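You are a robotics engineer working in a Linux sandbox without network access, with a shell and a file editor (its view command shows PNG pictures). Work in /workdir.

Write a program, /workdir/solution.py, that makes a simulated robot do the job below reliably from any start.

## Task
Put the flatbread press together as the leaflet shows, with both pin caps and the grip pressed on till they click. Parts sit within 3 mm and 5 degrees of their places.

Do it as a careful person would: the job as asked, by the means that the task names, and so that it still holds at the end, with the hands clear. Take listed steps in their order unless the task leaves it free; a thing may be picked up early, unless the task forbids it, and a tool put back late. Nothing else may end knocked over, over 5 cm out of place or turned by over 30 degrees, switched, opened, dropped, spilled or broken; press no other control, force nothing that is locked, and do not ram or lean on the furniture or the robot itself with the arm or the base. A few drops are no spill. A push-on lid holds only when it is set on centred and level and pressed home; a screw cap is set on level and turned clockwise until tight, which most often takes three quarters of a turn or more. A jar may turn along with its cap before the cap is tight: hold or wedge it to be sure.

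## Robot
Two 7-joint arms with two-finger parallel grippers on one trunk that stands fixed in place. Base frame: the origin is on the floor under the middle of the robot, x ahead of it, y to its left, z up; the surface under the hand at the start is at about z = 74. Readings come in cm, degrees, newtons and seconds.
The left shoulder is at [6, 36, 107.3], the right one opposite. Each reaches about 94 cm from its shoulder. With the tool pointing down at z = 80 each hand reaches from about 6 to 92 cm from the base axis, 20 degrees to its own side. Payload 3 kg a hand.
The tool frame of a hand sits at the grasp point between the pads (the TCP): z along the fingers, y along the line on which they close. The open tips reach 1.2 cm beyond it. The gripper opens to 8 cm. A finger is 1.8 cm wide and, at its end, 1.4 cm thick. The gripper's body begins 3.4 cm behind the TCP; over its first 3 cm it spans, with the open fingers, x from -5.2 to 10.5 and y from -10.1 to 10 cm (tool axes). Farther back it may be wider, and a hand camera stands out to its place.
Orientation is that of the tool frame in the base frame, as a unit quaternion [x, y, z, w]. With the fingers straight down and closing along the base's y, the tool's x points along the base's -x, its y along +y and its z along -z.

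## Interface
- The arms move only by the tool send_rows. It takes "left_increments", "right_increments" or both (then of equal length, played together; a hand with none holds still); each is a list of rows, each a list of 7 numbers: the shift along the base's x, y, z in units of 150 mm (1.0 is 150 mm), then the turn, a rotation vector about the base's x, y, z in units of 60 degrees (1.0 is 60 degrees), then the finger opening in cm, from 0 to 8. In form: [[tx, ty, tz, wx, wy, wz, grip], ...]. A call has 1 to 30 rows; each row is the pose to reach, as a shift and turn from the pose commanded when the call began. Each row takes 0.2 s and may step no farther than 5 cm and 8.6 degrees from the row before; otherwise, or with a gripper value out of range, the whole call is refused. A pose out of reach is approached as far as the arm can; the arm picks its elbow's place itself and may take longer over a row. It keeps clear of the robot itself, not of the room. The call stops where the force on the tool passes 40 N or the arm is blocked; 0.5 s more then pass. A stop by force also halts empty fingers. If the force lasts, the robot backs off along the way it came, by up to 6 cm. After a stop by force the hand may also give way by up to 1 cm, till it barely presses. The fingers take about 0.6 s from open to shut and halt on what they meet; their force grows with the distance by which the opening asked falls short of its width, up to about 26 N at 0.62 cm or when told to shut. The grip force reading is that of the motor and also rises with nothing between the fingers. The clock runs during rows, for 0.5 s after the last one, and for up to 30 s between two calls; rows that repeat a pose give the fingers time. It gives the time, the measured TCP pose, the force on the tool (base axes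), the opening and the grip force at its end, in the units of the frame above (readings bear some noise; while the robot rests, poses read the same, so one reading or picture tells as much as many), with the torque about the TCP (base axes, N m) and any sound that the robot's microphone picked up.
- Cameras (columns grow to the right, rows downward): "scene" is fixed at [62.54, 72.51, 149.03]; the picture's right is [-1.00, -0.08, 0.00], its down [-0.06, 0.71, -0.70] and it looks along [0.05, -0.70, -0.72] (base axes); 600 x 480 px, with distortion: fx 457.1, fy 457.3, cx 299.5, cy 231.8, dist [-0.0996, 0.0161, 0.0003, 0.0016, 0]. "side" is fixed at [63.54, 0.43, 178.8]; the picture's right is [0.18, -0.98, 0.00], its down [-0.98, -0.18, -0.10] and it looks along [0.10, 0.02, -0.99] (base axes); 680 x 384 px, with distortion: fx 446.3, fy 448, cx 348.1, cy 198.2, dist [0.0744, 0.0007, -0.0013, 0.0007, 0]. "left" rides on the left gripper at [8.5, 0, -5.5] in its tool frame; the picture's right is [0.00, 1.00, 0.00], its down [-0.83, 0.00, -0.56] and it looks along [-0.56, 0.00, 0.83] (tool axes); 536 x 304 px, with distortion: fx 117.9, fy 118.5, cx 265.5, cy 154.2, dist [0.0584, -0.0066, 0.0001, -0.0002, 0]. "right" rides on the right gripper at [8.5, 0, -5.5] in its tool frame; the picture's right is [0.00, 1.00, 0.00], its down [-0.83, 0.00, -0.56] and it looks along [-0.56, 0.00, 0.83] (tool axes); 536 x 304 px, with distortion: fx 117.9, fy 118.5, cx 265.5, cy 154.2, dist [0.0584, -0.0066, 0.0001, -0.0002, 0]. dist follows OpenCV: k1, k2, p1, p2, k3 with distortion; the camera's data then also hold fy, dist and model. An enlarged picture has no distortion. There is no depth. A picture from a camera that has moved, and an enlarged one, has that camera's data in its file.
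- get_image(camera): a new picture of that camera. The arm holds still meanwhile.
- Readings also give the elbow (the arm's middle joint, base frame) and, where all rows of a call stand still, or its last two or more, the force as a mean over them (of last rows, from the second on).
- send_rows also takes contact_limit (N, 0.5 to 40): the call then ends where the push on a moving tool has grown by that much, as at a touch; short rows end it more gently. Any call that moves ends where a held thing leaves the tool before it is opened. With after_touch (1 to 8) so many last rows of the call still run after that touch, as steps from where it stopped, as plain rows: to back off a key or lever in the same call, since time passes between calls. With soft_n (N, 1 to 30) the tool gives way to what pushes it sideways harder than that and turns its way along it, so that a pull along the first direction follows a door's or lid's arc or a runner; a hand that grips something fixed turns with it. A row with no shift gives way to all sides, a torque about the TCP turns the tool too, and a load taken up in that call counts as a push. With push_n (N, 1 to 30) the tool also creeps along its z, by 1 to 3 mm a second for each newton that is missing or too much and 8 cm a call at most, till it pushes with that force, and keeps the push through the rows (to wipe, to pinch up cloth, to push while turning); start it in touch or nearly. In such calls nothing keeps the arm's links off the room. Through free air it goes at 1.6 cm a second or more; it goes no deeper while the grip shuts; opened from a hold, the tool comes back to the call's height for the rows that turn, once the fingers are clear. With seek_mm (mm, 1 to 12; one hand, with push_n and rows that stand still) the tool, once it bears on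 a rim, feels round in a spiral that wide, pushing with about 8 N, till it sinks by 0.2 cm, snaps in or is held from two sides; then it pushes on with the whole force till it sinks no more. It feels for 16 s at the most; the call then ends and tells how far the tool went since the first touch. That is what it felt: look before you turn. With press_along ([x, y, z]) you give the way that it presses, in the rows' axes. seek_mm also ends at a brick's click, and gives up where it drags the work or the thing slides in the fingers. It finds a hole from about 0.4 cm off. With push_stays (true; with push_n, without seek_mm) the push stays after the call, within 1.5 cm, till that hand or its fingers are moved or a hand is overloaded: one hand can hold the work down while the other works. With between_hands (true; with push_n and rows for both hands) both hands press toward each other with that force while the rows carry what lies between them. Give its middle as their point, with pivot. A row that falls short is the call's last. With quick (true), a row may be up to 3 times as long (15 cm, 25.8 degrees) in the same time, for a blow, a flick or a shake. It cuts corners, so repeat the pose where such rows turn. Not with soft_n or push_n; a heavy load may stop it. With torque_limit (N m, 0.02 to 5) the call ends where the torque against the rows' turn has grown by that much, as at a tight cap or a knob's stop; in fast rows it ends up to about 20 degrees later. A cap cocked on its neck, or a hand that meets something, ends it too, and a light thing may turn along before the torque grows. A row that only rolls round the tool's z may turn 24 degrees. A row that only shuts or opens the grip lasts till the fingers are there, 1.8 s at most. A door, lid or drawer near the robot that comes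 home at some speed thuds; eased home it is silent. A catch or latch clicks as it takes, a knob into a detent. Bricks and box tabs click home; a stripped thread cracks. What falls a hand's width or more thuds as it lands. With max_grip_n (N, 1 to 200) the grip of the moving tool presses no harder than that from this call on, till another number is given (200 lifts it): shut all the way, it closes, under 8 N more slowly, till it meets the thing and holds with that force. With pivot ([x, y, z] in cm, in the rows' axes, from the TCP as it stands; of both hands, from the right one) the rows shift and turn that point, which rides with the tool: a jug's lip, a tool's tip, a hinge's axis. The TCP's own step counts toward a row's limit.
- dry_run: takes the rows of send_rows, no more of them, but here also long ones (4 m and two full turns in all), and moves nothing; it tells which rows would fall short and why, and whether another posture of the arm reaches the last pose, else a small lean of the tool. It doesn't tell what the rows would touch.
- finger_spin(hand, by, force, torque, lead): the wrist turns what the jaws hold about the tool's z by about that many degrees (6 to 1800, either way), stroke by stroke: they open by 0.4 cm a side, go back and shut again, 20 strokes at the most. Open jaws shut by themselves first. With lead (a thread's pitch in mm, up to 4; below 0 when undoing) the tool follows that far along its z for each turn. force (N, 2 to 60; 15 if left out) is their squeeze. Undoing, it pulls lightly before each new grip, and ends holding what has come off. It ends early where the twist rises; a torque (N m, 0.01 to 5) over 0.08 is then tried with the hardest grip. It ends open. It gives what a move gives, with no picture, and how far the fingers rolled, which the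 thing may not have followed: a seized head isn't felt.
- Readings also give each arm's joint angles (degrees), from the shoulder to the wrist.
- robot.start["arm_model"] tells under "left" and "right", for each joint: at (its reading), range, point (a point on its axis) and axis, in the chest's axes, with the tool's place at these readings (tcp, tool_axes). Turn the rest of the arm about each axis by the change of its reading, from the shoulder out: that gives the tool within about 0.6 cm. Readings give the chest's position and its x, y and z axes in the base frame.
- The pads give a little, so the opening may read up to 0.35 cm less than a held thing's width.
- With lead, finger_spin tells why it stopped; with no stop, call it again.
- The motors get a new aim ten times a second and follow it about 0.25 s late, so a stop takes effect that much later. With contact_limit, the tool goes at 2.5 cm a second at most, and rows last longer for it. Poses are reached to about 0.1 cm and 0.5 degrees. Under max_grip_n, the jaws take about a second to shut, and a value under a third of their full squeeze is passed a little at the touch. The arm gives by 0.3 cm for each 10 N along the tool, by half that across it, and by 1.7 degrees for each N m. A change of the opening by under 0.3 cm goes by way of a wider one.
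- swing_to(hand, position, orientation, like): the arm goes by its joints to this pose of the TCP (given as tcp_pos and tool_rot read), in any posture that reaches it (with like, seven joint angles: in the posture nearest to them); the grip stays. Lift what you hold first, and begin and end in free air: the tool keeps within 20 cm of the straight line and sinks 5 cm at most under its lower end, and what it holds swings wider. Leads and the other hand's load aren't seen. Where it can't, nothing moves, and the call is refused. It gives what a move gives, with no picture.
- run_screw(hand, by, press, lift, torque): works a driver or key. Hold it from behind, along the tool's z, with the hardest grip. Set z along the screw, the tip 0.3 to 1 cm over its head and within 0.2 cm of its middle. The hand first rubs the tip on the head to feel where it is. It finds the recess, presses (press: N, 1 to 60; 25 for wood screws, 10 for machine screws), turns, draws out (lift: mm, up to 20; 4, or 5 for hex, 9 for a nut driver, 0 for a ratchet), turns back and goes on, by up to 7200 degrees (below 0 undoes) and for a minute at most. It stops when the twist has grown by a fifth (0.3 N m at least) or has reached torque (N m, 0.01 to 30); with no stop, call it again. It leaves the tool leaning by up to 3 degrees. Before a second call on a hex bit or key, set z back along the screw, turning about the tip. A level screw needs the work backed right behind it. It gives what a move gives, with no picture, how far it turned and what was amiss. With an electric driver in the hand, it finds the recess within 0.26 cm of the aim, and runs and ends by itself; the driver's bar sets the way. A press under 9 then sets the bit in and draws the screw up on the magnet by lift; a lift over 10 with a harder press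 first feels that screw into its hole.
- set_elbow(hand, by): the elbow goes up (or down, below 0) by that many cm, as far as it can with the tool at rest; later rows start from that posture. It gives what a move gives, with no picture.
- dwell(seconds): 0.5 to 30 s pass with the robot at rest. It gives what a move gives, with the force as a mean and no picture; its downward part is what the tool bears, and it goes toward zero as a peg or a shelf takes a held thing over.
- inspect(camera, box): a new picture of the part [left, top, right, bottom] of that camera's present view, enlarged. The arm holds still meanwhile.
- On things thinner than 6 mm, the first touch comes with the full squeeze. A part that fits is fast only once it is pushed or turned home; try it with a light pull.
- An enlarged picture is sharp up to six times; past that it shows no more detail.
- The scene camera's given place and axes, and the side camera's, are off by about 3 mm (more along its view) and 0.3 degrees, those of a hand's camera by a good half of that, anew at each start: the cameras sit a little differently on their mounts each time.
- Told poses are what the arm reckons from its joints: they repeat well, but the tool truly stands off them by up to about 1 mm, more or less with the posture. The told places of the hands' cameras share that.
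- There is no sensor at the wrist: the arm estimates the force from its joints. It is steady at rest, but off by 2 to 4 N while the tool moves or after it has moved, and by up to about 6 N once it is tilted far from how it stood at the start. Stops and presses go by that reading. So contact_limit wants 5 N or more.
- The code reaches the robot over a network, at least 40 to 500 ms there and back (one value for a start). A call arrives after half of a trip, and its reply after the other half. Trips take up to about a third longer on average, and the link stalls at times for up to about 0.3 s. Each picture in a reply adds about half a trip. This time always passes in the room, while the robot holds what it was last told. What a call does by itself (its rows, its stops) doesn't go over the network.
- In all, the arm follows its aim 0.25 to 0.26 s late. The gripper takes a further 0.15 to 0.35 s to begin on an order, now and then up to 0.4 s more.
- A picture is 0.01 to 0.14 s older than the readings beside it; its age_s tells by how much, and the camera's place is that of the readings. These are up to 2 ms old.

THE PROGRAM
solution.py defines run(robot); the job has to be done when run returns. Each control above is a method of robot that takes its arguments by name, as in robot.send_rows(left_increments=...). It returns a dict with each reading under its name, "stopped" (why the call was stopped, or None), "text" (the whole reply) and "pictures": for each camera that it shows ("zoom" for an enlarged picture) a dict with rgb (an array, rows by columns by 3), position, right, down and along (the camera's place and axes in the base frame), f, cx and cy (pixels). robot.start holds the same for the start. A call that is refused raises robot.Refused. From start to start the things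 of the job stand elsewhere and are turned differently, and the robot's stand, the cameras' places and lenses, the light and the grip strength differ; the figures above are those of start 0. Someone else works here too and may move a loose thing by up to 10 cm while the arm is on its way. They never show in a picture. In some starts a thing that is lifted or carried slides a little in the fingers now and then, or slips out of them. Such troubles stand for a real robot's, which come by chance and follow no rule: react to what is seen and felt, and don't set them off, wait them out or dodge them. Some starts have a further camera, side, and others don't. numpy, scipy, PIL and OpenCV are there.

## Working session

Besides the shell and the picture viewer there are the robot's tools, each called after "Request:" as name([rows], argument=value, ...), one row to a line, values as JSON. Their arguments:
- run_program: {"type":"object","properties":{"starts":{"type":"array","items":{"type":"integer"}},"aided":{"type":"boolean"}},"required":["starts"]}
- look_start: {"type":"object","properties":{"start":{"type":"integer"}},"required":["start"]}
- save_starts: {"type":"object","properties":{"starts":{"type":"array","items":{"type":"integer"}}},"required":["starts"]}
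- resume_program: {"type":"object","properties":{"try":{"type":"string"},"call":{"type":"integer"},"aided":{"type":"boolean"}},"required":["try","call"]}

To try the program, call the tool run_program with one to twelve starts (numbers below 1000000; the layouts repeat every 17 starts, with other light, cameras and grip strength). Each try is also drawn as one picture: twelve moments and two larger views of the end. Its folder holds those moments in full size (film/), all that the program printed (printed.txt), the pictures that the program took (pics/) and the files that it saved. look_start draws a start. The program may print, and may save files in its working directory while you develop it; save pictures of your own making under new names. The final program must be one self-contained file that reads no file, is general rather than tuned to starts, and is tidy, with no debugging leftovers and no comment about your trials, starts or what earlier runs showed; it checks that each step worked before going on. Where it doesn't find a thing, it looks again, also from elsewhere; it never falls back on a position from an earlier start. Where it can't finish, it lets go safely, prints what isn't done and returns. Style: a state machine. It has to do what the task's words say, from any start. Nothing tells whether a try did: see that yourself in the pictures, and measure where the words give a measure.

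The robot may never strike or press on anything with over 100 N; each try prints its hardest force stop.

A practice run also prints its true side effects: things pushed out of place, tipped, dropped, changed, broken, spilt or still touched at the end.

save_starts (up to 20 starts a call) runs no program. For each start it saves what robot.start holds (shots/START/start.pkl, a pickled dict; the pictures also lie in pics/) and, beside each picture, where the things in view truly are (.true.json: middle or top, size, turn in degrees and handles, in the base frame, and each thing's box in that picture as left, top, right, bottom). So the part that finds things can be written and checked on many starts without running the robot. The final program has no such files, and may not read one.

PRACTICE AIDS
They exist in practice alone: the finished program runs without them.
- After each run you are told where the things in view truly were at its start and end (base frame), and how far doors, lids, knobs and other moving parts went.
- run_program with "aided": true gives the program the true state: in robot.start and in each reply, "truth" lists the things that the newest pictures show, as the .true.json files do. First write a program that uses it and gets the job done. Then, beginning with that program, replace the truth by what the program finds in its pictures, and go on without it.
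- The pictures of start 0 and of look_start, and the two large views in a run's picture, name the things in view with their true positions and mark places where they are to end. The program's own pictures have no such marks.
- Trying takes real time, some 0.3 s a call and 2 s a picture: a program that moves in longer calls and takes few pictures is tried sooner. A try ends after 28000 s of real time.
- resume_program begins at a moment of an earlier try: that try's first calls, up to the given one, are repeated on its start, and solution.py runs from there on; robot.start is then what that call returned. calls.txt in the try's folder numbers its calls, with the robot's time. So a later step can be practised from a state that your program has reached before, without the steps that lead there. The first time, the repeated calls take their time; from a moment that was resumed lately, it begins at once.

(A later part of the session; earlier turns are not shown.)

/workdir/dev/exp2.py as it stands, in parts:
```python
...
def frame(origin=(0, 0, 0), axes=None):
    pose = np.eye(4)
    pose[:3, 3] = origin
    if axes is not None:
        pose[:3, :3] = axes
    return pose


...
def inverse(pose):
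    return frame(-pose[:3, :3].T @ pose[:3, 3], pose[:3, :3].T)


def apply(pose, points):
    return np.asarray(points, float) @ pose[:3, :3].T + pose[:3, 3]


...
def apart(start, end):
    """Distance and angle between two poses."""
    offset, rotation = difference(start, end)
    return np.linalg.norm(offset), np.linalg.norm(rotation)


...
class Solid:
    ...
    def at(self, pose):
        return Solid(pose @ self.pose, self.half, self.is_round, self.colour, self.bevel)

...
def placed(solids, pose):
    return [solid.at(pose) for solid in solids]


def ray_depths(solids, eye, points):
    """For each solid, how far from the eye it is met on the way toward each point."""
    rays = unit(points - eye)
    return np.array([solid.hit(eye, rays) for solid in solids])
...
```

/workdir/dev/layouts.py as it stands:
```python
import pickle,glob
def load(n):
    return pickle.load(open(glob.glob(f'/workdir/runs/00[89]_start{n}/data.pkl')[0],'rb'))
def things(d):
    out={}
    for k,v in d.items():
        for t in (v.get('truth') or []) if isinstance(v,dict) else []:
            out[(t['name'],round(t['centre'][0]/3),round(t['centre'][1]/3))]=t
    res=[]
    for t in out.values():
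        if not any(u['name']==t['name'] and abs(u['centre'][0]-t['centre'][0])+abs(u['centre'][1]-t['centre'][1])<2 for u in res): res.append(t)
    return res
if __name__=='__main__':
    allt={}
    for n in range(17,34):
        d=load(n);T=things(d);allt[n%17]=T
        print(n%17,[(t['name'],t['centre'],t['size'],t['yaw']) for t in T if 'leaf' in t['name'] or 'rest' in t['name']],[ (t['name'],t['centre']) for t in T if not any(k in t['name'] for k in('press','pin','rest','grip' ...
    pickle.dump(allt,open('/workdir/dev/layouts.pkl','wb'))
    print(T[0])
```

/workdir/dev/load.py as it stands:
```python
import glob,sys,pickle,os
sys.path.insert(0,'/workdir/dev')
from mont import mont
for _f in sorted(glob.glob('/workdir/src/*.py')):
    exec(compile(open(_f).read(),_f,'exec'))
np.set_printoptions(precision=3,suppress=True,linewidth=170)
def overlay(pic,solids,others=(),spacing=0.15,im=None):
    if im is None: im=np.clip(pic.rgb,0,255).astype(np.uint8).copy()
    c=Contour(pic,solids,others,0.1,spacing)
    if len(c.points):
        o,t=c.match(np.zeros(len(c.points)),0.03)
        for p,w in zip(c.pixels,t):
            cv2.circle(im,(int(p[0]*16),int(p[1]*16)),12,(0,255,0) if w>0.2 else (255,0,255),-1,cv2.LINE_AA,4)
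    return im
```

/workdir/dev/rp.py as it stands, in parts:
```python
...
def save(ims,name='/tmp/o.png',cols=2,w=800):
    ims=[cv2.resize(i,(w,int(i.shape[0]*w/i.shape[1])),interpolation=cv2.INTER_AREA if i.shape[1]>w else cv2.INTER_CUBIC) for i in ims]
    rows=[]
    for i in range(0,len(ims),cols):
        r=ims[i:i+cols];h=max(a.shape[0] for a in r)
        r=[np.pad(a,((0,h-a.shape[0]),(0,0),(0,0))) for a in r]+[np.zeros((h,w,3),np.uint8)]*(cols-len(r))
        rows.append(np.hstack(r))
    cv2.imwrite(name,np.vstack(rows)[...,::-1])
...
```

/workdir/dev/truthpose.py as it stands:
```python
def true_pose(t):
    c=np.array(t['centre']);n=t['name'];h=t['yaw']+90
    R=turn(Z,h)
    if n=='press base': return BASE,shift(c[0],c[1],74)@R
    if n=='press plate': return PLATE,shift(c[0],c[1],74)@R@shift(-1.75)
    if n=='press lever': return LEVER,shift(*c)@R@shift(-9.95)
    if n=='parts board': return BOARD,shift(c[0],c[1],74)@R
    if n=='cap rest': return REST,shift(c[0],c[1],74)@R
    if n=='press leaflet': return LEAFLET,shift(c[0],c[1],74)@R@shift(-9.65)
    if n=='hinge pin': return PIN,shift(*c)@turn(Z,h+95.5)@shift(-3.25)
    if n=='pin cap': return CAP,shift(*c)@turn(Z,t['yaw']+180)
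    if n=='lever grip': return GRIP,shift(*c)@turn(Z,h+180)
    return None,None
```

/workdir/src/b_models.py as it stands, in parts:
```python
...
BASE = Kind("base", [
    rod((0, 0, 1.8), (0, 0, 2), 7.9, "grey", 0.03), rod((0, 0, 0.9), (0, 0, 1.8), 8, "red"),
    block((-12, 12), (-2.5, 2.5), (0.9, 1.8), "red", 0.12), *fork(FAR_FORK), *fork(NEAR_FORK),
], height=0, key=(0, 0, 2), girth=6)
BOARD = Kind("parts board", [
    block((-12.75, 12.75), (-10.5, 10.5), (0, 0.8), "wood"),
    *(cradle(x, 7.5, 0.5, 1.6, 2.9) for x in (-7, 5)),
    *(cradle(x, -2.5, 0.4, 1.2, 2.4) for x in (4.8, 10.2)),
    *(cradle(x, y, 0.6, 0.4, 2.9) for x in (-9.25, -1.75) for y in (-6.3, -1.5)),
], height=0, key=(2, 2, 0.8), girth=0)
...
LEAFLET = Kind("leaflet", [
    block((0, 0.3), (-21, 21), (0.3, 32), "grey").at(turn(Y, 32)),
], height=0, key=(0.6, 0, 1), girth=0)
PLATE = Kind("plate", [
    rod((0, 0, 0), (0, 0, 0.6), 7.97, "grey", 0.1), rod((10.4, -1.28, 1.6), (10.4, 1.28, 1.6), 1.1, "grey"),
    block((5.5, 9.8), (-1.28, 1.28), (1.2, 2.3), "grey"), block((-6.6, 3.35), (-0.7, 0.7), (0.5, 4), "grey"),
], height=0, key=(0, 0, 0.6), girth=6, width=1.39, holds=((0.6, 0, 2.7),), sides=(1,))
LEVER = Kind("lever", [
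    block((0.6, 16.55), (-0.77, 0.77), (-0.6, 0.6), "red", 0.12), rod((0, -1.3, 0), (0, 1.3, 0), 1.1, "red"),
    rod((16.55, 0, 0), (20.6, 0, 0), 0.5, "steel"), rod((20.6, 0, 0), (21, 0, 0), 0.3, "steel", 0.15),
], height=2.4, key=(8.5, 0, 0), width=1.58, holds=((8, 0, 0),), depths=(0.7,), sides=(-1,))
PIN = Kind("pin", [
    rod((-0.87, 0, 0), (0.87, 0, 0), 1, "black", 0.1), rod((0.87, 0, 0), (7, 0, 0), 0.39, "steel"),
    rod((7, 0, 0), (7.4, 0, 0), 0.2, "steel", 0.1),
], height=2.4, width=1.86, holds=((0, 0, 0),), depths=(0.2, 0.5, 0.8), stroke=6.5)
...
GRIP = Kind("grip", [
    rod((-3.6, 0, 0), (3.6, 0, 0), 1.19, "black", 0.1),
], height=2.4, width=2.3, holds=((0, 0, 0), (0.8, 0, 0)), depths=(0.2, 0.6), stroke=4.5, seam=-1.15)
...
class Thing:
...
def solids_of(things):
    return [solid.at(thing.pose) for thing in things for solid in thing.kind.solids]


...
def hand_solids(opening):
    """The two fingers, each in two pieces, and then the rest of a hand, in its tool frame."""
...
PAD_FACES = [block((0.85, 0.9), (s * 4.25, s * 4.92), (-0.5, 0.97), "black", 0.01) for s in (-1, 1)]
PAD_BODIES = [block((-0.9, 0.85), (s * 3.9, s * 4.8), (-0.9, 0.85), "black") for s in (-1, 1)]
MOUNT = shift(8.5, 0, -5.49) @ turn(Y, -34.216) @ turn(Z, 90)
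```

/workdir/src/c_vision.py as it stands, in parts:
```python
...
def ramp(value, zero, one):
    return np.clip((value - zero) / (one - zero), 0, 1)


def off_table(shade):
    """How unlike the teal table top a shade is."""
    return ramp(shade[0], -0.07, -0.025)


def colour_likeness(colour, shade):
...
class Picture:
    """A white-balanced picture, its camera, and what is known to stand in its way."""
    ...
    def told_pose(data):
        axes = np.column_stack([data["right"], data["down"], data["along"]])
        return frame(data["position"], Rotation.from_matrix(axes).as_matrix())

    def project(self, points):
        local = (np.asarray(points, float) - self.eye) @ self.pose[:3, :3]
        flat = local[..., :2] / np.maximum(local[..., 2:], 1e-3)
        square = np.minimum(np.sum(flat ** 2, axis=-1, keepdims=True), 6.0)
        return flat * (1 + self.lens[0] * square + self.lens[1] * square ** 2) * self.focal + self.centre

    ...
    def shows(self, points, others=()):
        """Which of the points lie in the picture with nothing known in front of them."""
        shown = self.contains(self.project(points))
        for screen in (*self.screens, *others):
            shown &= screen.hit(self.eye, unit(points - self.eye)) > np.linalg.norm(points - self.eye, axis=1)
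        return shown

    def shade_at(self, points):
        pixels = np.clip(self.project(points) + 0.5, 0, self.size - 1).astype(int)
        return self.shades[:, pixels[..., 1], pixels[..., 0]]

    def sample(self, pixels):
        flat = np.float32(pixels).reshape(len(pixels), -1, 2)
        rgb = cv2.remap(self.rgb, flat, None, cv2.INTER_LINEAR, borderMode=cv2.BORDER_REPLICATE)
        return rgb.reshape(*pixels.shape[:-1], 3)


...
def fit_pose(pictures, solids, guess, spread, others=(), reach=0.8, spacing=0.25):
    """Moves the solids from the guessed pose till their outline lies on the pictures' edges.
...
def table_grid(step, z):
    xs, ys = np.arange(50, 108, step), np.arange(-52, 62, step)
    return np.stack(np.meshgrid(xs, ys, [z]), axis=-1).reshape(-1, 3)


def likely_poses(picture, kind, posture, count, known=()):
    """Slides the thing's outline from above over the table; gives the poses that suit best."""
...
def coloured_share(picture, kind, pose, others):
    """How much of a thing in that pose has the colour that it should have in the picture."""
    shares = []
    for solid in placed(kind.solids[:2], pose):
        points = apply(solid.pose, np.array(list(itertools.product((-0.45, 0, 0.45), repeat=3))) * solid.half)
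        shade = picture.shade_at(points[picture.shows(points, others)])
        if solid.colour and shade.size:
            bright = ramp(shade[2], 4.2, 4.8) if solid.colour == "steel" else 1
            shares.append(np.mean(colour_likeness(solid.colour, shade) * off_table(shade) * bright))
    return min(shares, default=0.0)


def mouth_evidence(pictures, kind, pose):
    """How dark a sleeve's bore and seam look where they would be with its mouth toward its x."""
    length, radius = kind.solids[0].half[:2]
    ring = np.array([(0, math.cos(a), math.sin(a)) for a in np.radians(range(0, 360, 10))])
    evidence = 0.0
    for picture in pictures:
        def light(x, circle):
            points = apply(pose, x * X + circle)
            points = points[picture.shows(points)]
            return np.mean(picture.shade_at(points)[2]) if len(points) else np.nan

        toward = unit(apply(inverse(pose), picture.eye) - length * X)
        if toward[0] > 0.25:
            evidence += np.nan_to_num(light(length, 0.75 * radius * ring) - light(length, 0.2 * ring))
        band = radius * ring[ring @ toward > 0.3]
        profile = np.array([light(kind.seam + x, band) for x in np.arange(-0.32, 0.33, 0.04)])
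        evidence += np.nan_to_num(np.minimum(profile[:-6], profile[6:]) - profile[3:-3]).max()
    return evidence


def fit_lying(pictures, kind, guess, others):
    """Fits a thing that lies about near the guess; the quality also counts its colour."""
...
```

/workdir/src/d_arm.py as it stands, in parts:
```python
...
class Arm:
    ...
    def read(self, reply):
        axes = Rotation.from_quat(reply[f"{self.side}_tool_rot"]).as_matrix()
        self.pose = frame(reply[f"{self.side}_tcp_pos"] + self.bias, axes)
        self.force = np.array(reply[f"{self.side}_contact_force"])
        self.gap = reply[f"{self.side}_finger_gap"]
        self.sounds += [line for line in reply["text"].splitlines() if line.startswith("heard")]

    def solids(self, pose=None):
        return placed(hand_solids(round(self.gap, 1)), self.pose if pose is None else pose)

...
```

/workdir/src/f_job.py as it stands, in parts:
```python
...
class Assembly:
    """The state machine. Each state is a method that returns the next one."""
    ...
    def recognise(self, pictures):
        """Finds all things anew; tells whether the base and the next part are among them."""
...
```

View /tmp/o.png

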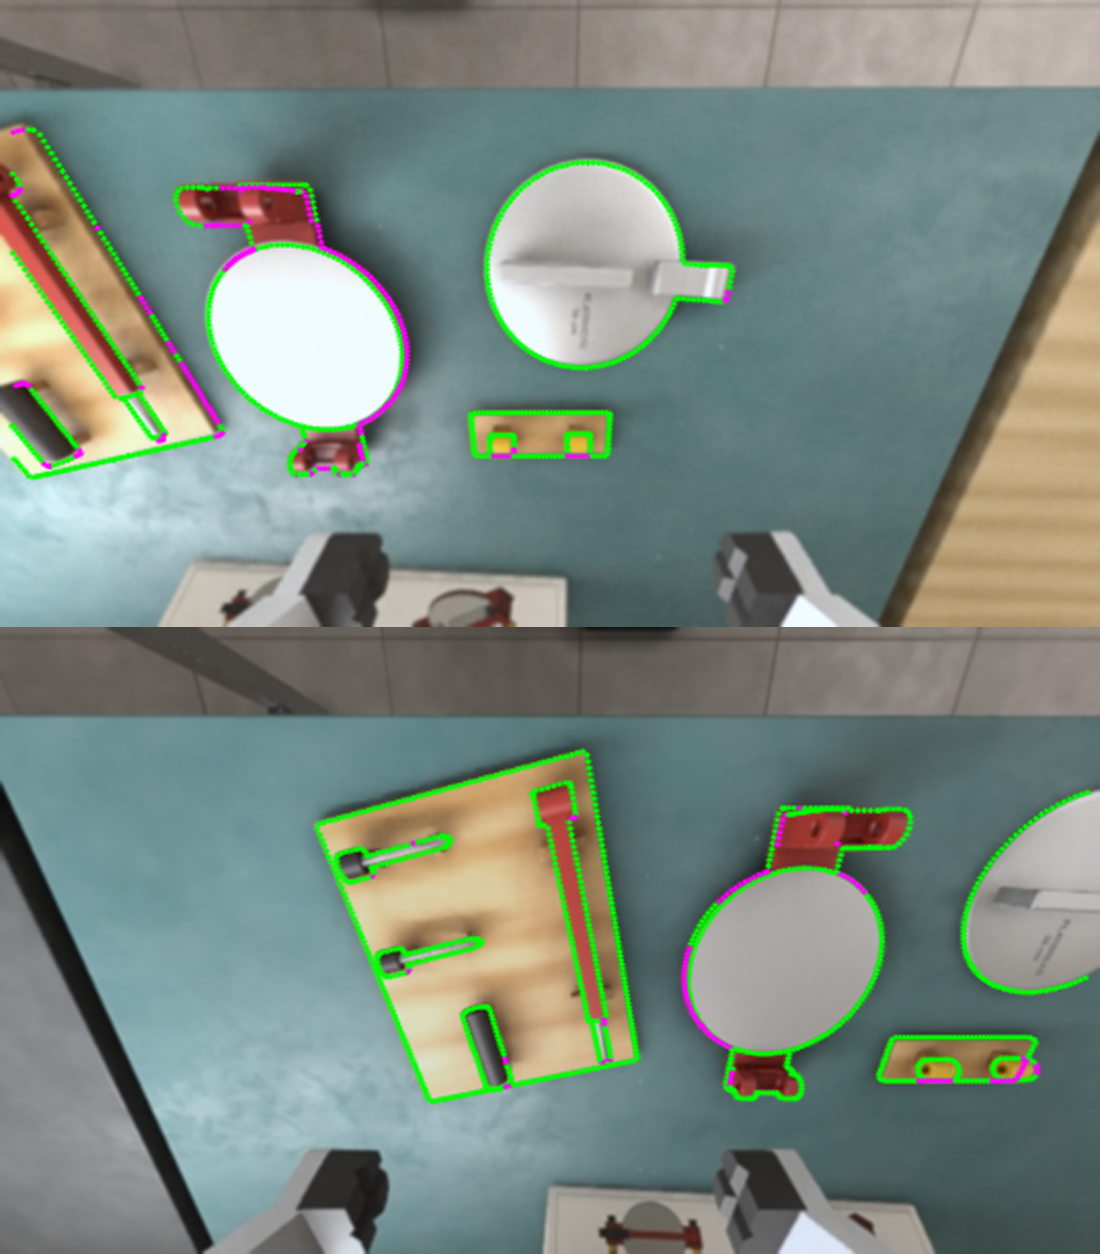

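```bash
cd /workdir && python3 - <<'EOF'
import re
s=open('src/c_vision.py').read()
old=s[s.index("    shares = []\n"):s.index("def mouth_evidence")]
new='''    solids, shares = placed(kind.solids, pose), []
    for index, solid in enumerate(solids[:2]):
        points = apply(solid.pose, np.array(list(itertools.product((-0.45, 0, 0.45), repeat=3))) * solid.half)
        foremost = ray_depths(solids, picture.eye, points).argmin(axis=0) == index
        shade = picture.shade_at(points[foremost & picture.shows(points, others)])
        if solid.colour and shade.size:
            bright = ramp(shade[2], 4.2, 4.8) if solid.colour == "steel" else 1
            shares.append(np.mean(colour_likeness(solid.colour, shade) * off_table(shade) * bright))
    return min(shares, default=0.0)


'''
s=s.replace(old,new)
open('src/c_vision.py','w').write(s)
EOF
cat > dev/t_rec.py <<'EOF'
exec(open('/workdir/dev/rp.py').read())
from layouts import load,things
def pic(d,h,key='_survey'):
    z=d[h+'_fingers']['pictures']['zoom']
    f=fit_pose([Picture(z,MOUNT)],placed(PAD_FACES,inverse(MOUNT)),MOUNT,(.2,.2,.3,.01,.01,.2),PAD_BODIES,reach=.6,spacing=.06)
    C=MOUNT@inverse(f.pose)@MOUNT;p=Picture(z,C)
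    w=np.median(p.sample(p.project([(.9,s*5.2,zz) for s in(-1,1) for zz in np.linspace(-.2,.7,8)])),axis=0)
    z=d[h+key]['pictures']['zoom'];T=Picture.told_pose(z)@inverse(MOUNT)
    return Picture(z,T@C,np.clip(w.mean()/w,.88,1.14),placed(hand_solids(8)[:5],T))
def blank():
    j=Assembly.__new__(Assembly);j.base=j.part=None;j.fitted=[];j.loose=[];j.arm=collections.namedtuple('A','load')(None);return j
_seek=seek
def seek(pictures,kind,others,known):
    f=_seek(pictures,kind,others,known)
    e=min((apart(T,f.pose) for kk,T in TT if kk is kind),default=(99,99)) if f.pose is not None else (99,99)
    out.append('%s %.2f(%.1f,%d)'%(kind.name.split()[-1][:5],f.quality,*e));return f
if __name__=='__main__':
  for n in map(int,sys.argv[1:]):
    d=load(n);P=[pic(d,h) for h in('left','right')];TT=[true_pose(t) for t in things(d)];out=[]
    t0=time.time();j=blank();j.recognise(P);print(n,'%.0fs'%(time.time()-t0),*out,flush=True)
EOF
(python3 dev/t_rec.py 17 18 19 20 21 22 23 24 25 > /tmp/r1 & python3 dev/t_rec.py 26 27 28 29 30 31 32 33 > /tmp/r2; wait; cat /tmp/r1 /tmp/r2)
```

```text
17 40s base 0.71(0.4,0) leafl 0.36(99.0,99) board 0.87(0.4,0) plate 1.00(0.3,1) cap 0.98(0.6,179) lever 0.84(0.5,0) cap 0.97(0.6,176) grip 0.97(1.0,0) pin 0.94(0.3,3) pin 0.79(0.4,5) rest 0.80(0.2,0)
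18 41s base 0.80(0.1,0) leafl 0.54(4.6,145) board 0.89(0.1,0) plate 1.00(0.2,0) cap 1.00(0.2,175) lever 0.92(0.1,0) cap 0.95(1.8,178) grip 0.71(40.0,21) pin 0.90(2.3,1) pin 0.81(2.2,6) rest 0.88(0.3,176)
19 35s base 0.75(0.1,0) leafl 0.38(99.0,99) board 0.80(0.2,0) plate 1.00(0.3,0) cap 1.00(1.8,179) lever 0.90(0.3,0) cap 1.00(0.5,179) grip 0.88(1.2,0) pin 0.89(0.5,8) pin 0.79(2.3,7) rest 0.82(0.2,179)
20 22s base 0.81(0.1,0) leafl 0.30(99.0,99) board 0.97(0.1,179) plate 0.94(0.1,1) cap 0.99(0.1,178) lever 0.98(0.1,0) cap 0.98(0.1,153) grip 0.99(0.3,1) pin 0.96(0.2,2) pin 0.95(1.7,0) rest 0.91(0.2,0)
21 23s base 0.78(0.1,0) leafl 0.53(33.8,102) board 0.95(0.0,179) plate 1.00(0.2,1) cap 0.96(0.3,177) lever 0.98(0.3,0) cap 0.98(0.9,171) grip 0.99(0.3,1) pin 0.95(0.0,1) pin 0.93(0.4,4) rest 0.88(0.2,0)
22 25s base 0.79(0.2,0) leafl 0.62(12.9,148) board 0.95(0.2,0) plate 1.00(0.1,2) cap 1.00(0.4,176) lever 0.97(0.2,0) cap 0.98(0.5,179) grip 1.00(0.4,1) pin 0.98(2.1,4) pin 0.98(2.2,3) rest 0.85(0.3,0)
23 27s base 0.81(0.1,0) leafl 0.60(13.8,143) board 0.96(0.1,179) plate 0.99(0.2,1) cap 1.00(2.3,179) lever 0.99(0.1,0) cap 1.00(0.1,178) grip 0.99(0.2,179) pin 0.94(0.2,3) pin 0.93(0.1,1) rest 0.88(0.3,179)
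24 23s base 0.79(0.2,0) leafl 0.40(99.0,99) board 0.96(0.2,0) plate 1.00(0.3,2) cap 1.00(0.4,179) lever 0.96(0.2,0) cap 0.99(0.5,176) grip 0.90(0.4,3) pin 1.00(1.4,4) pin 0.98(0.9,5) rest 0.82(0.4,179)
25 25s base 0.78(0.2,0) leafl 0.51(26.8,132) board 0.92(0.2,0) plate 0.97(0.2,2) cap 1.00(0.3,176) lever 0.94(0.2,0) cap 1.00(0.2,178) grip 0.97(0.5,179) pin 1.00(1.6,2) pin 0.93(0.5,6) rest 0.89(0.2,0)
26 29s base 0.76(0.2,0) leafl 1.00(70.9,92) board 0.93(0.2,0) plate 1.00(0.2,2) cap 0.98(0.3,179) lever 0.91(0.9,2) cap 0.94(0.3,170) grip 0.89(0.7,1) pin 1.00(2.1,1) pin 1.00(2.2,3) rest 0.90(0.1,0)
27 21s base 0.82(0.2,0) leafl 0.58(16.6,68) board 0.97(0.2,0) plate 0.97(0.2,1) cap 1.00(0.8,173) lever 0.98(0.1,0) cap 0.98(2.1,176) grip 0.98(0.3,179) pin 0.96(0.2,1) pin 0.93(0.4,1) rest 0.92(0.1,0)
28 26s base 0.77(0.1,0) leafl 0.70(69.8,78) board 0.91(0.2,0) plate 1.00(0.1,2) cap 0.98(0.3,179) lever 0.89(0.7,2) cap 0.95(0.3,176) grip 0.94(0.7,1) pin 0.99(2.0,1) pin 0.93(2.2,2) rest 0.79(44.0,85)
29 47s base 0.73(0.2,0) leafl 0.40(44.7,6) board 0.77(0.1,0) plate 0.98(0.2,2) cap 0.98(0.4,175) lever 0.72(0.4,0) cap 0.90(0.3,18) grip 0.70(90.5,13) pin 0.85(2.2,7) pin 0.85(0.3,7) rest 0.95(0.4,0)
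30 27s base 0.68(0.1,0) leafl 0.36(99.0,99) board 0.87(0.2,0) plate 0.99(0.1,0) cap 0.98(0.5,179) lever 0.86(0.3,0) cap 0.98(0.4,179) grip 0.93(1.6,0) pin 0.99(2.7,3) pin 0.99(2.0,4) rest 0.77(0.1,179)
31 32s base 0.78(0.2,0) leafl 0.28(99.0,99) board 0.90(0.2,0) plate 0.97(0.2,1) cap 0.93(0.3,179) lever 0.85(0.2,0) cap 0.93(0.3,179) grip 0.88(0.5,177) pin 0.99(2.1,2) pin 0.98(2.3,4) rest 0.91(0.2,179)
32 41s base 0.76(0.2,0) leafl 0.74(35.8,78) board 0.77(0.2,179) plate 0.98(0.1,0) cap 0.89(0.3,176) lever 0.89(0.4,0) cap 0.88(0.8,11) grip 0.82(33.6,106) pin 0.65(41.8,164) pin 0.68(42.2,73) rest 0.95(0.1,0)
33 26s base 0.78(0.2,0) leafl 1.00(70.0,81) board 0.93(0.1,0) plate 0.99(0.3,2) cap 1.00(0.4,171) lever 0.97(0.2,0) cap 0.98(0.3,174) grip 0.92(0.5,0) pin 1.00(1.7,2) pin 1.00(1.0,7) rest 0.78(48.1,98)
```

```bash
cd /workdir && cat > /tmp/a.py <<'EOF'
__name__='x'
exec(open('/workdir/dev/t_rec.py').read())
ims=[]
for n in (18,29,32):
    d=load(n);P=[pic(d,h) for h in('left','right')]
    ims+= [raw(P[1]),d['start']['pictures']['scene']['rgb']]
save(ims,cols=2,w=640)
for n in range(17,34):
    d=load(n);s=d['start']['pictures']['scene'];print(n,s['position'],np.round(s['along'],2),s['f'],s['rgb'].shape,list(d['start']['pictures']))
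EOF
python3 /tmp/a.py
```

```text
17 [ 47.08  69.24 148.41] [ 0.26 -0.65 -0.71] 445.8 (480, 600, 3) ['scene', 'right', 'left', 'side']
18 [ 31.17 106.06 152.32] [ 0.33 -0.77 -0.55] 600.3 (480, 600, 3) ['scene', 'right', 'left', 'side']
19 [ 61.45 -61.8  152.1 ] [ 0.15  0.69 -0.71] 471.1 (480, 600, 3) ['scene', 'right', 'left', 'side']
20 [ 47.45  81.35 175.21] [ 0.19 -0.58 -0.79] 540.9 (480, 600, 3) ['scene', 'right', 'left', 'side']
21 [110.07  44.3  165.19] [-0.43 -0.37 -0.82] 516.5 (480, 600, 3) ['scene', 'right', 'left', 'side']
22 [ 77.79  13.09 179.26] [-0.15 -0.1  -0.98] 509.1 (480, 600, 3) ['scene', 'right', 'left', 'side']
23 [108.82  70.98 138.05] [-0.48 -0.66 -0.58] 490.5 (480, 600, 3) ['scene', 'right', 'left', 'side']
24 [ 46.58  61.49 151.25] [ 0.29 -0.59 -0.75] 449.4 (480, 600, 3) ['scene', 'right', 'left', 'side']
25 [ 62.57  -5.49 178.15] [ 0.15  0.07 -0.99] 542.9 (480, 600, 3) ['scene', 'right', 'left', 'side']
26 [ 48.64   4.96 180.58] [ 0.25 -0.05 -0.97] 591.9 (480, 600, 3) ['scene', 'right', 'left', 'side']
27 [ 48.14  14.24 180.65] [ 0.28 -0.04 -0.96] 591.2 (480, 600, 3) ['scene', 'right', 'left', 'side']
28 [ 62.2   83.04 169.56] [ 0.05 -0.69 -0.72] 539.1 (480, 600, 3) ['scene', 'right', 'left', 'side']
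29 [ 27.15  61.72 190.61] [ 0.32 -0.47 -0.83] 579.8 (480, 600, 3) ['scene', 'right', 'left', 'side']
30 [ 49.3    6.71 182.49] [ 0.22 -0.02 -0.97] 515.5 (480, 600, 3) ['scene', 'right', 'left', 'side']
31 [ 56.79  75.82 145.5 ] [ 0.14 -0.72 -0.68] 441.0 (480, 600, 3) ['scene', 'right', 'left', 'side']
32 [ 57.88 -70.71 152.03] [ 0.17  0.7  -0.69] 503.6 (480, 600, 3) ['scene', 'right', 'left', 'side']
33 [ 57.53  53.78 156.26] [ 0.13 -0.61 -0.78] 470.9 (480, 600, 3) ['scene', 'right', 'left', 'side']
```

View /tmp/o.png

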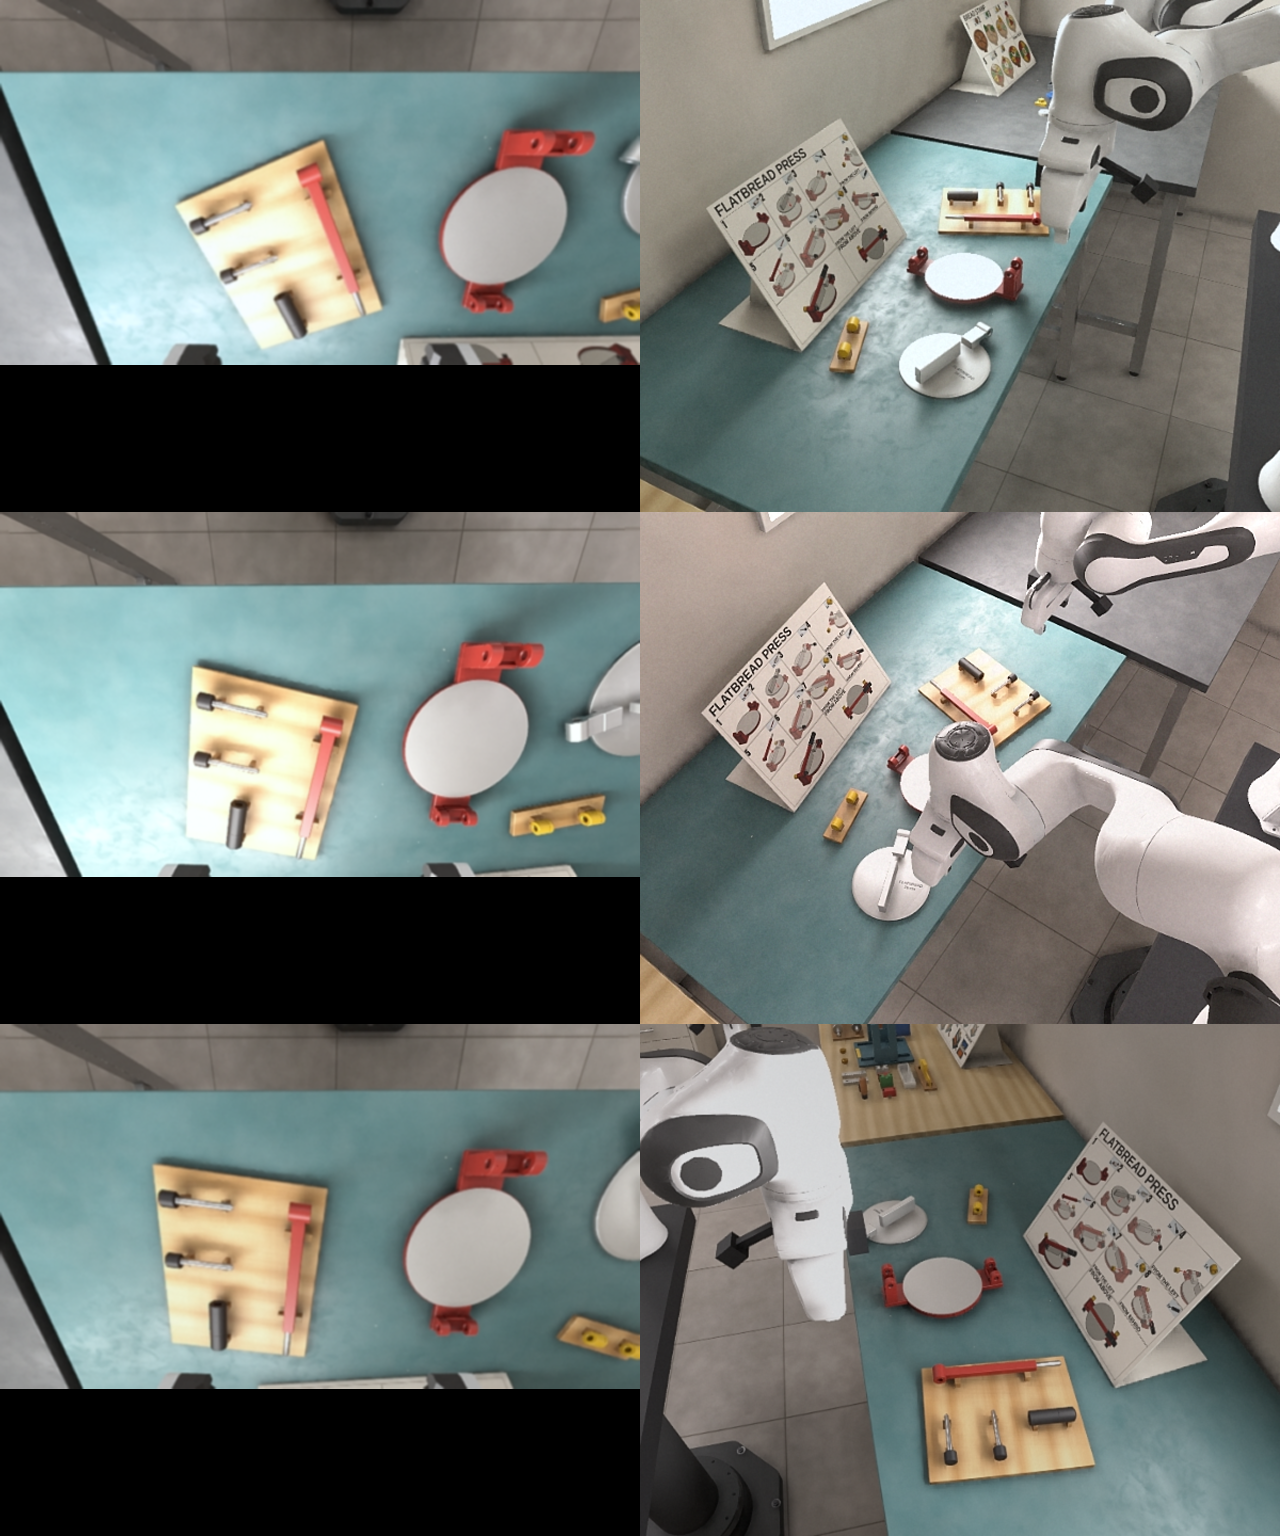

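```bash
cd /workdir && cat > /tmp/a.py <<'EOF'
__name__='x'
exec(open('/workdir/dev/t_rec.py').read())
ims=[]
for n in (18,29,32):
    d=load(n);P=[pic(d,h) for h in('left','right')];TT=[true_pose(t) for t in things(d)]
    T=[T for k,T in TT if k is GRIP][0]
    oth=solids_of([Thing(k,T) for k,T in TT if k in (BASE,BOARD,LEVER,PLATE)])
    for ps_ in (P,P[:1],P[1:]):
        f=fit_lying(ps_,GRIP,T,oth);print(n,len(ps_),f.quality,f.seen,[coloured_share(p,GRIP,f.pose,oth) for p in ps_])
    print([np.round(apart(T,g)) for g in likely_poses(P[1],GRIP,frame(),6,oth)])
    ims+=[overlay(P[0],placed(GRIP.solids,T),oth)]
save(ims,cols=2,w=640)
EOF
python3 /tmp/a.py
```

```text
18 2 0.7061298489570618 34.29 [np.float32(0.703802), np.float32(0.72631186)]
18 1 0.43253016471862793 14.580000000000002 [np.float32(0.67957)]
18 1 0.8855399489402771 21.330000000000002 [np.float32(0.7285311)]
[array([ 40., 158.]), array([40., 21.]), array([ 36., 158.]), array([35., 21.]), array([  1., 179.]), array([33., 21.])]
29 2 0.6848708987236023 22.14 [0.0, np.float32(0.4373733)]
29 1 0.0 0.0 [0.0]
29 1 0.6848708987236023 22.14 [np.float32(0.4373733)]
[array([33., 69.]), array([ 33., 111.]), array([  1., 167.]), array([ 1., 14.]), array([ 31., 104.]), array([31., 77.])]
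32 2 0.8940598964691162 20.25 [0.0, np.float32(0.898395)]
32 1 0.0 0.0 [0.0]
32 1 0.8940598964691162 20.25 [np.float32(0.898395)]
[array([1., 2.]), array([  1., 178.]), array([38.,  9.]), array([30., 99.]), array([ 38., 172.]), array([34., 71.])]
```

View /tmp/o.png

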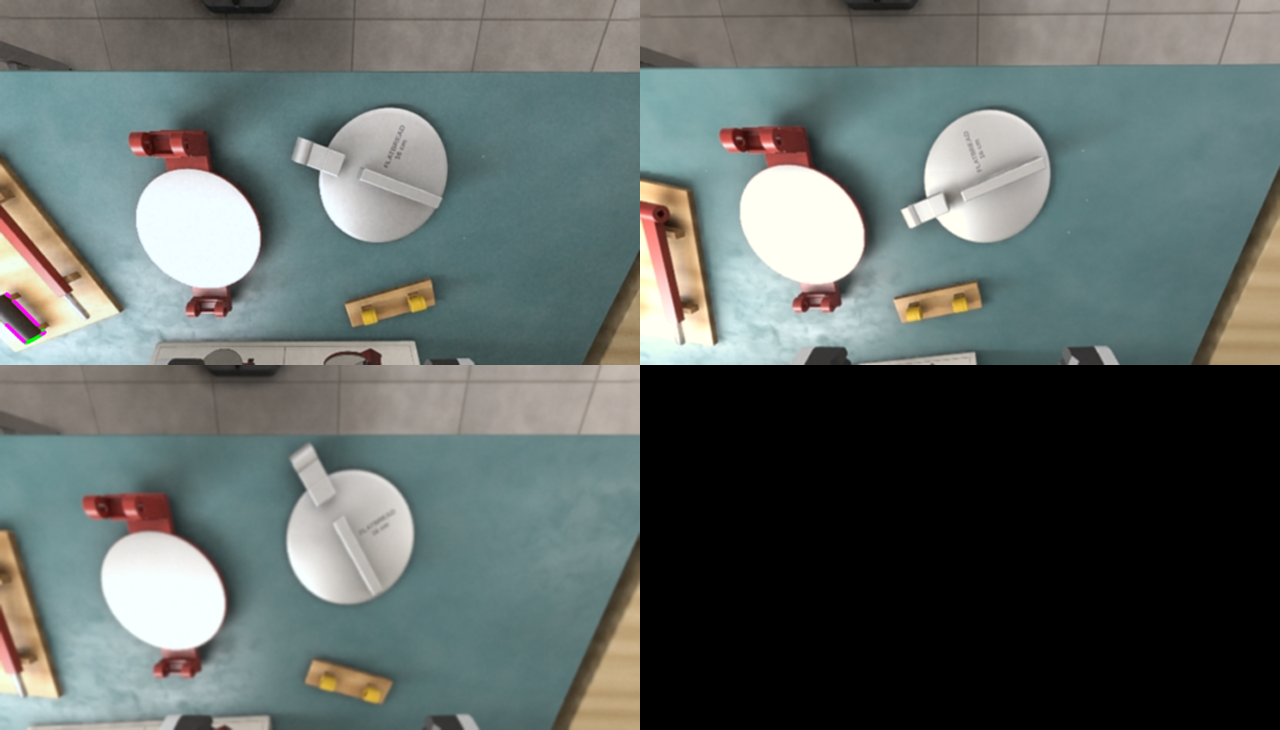

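```bash
cd /workdir && cat > /tmp/a.py <<'EOF'
__name__='x'
exec(open('/workdir/dev/t_rec.py').read())
np.set_printoptions(precision=2)
ims=[]
for n in range(17,34):
    d=load(n);P=[pic(d,h) for h in('left','right')];TT=[true_pose(t) for t in things(d)]
    o=[]
    for k,p in((GRIP,P[1]),(PIN,P[1]),(PLATE,P[0])):
        T=[T for kk,T in TT if kk is k][0];s=k.solids[0].at(T)
        pts=apply(s.pose,np.array(list(itertools.product((-.45,0,.45),repeat=3)))*s.half)
        sh=p.shade_at(pts);o.append(np.r_[np.percentile(sh[0],[10,50]),np.median(sh[2])])
    for p in P[::-1]:
        g=table_grid(2,74);g=g[p.shows(g)];sh=p.shade_at(g);o.append(np.r_[np.percentile(sh[0],[20,50]),np.median(sh[2])])
    print(n,*o)
    if n in(18,22,29):
        for h in('left','right'):
            z=d['start']['pictures'][h];p=Picture(z);T=[T for kk,T in TT if kk is LEAFLET]
            im=raw(p)
            if T: overlay(p,placed(LEAFLET.solids,T[0]),spacing=2,im=im)
            ims.append(im)
save(ims,w=720)
EOF
python3 /tmp/a.py
```

```text
17 [0.01 0.01 4.92] [0.01 0.02 4.63] [-0.    0.01  5.3 ] [-0.12 -0.09  5.03] [-0.12 -0.07  4.9 ]
18 [0.01 0.01 4.8 ] [0.01 0.02 4.85] [-0.    0.01  5.21] [-0.12 -0.08  5.13] [-0.12 -0.07  4.84]
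19 [0.01 0.01 5.03] [0.01 0.03 4.89] [0.01 0.01 5.25] [-0.12 -0.08  5.21] [-0.12 -0.08  4.89]
20 [0.01 0.01 4.85] [0.01 0.02 4.6 ] [-0.    0.01  5.3 ] [-0.12 -0.08  5.08] [-0.12 -0.07  4.91]
21 [0.   0.01 4.87] [0.01 0.02 4.56] [0.   0.01 5.19] [-0.12 -0.08  5.06] [-0.12 -0.07  4.77]
22 [0.01 0.02 4.4 ] [0.01 0.02 4.53] [-0.    0.01  5.36] [-0.11 -0.07  5.01] [-0.12 -0.08  4.92]
23 [-0.    0.01  4.8 ] [0.01 0.02 4.58] [0.   0.01 5.14] [-0.12 -0.08  4.99] [-0.12 -0.07  4.78]
24 [0.01 0.02 4.59] [0.01 0.03 4.7 ] [0.   0.01 5.16] [-0.12 -0.08  5.01] [-0.12 -0.08  4.76]
25 [0.01 0.01 4.72] [0.01 0.02 4.45] [0.01 0.01 5.14] [-0.12 -0.08  4.9 ] [-0.12 -0.08  4.74]
26 [0.01 0.01 4.89] [0.01 0.02 4.67] [0.   0.01 5.11] [-0.12 -0.08  5.  ] [-0.12 -0.09  4.68]
27 [0.   0.01 4.89] [0.01 0.02 4.73] [0.   0.01 5.25] [-0.12 -0.08  5.09] [-0.12 -0.07  4.94]
28 [0.01 0.02 4.8 ] [0.01 0.03 4.56] [0.01 0.01 5.22] [-0.12 -0.07  5.1 ] [-0.12 -0.08  4.79]
29 [0.   0.01 5.13] [0.01 0.03 4.7 ] [0.   0.01 5.31] [-0.12 -0.08  5.16] [-0.12 -0.09  4.89]
30 [0.   0.01 4.85] [-0.    0.01  4.88] [0.01 0.01 5.27] [-0.12 -0.1   5.02] [-0.12 -0.09  4.91]
31 [0.02 0.02 4.44] [0.01 0.02 4.76] [0.   0.01 5.  ] [-0.12 -0.09  5.  ] [-0.12 -0.09  4.68]
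32 [0.   0.01 4.79] [0.01 0.02 4.44] [0.01 0.01 5.28] [-0.12 -0.09  4.95] [-0.12 -0.09  4.89]
33 [0.01 0.02 4.72] [0.02 0.03 4.39] [0.01 0.01 5.16] [-0.11 -0.07  4.92] [-0.12 -0.08  4.73]
```

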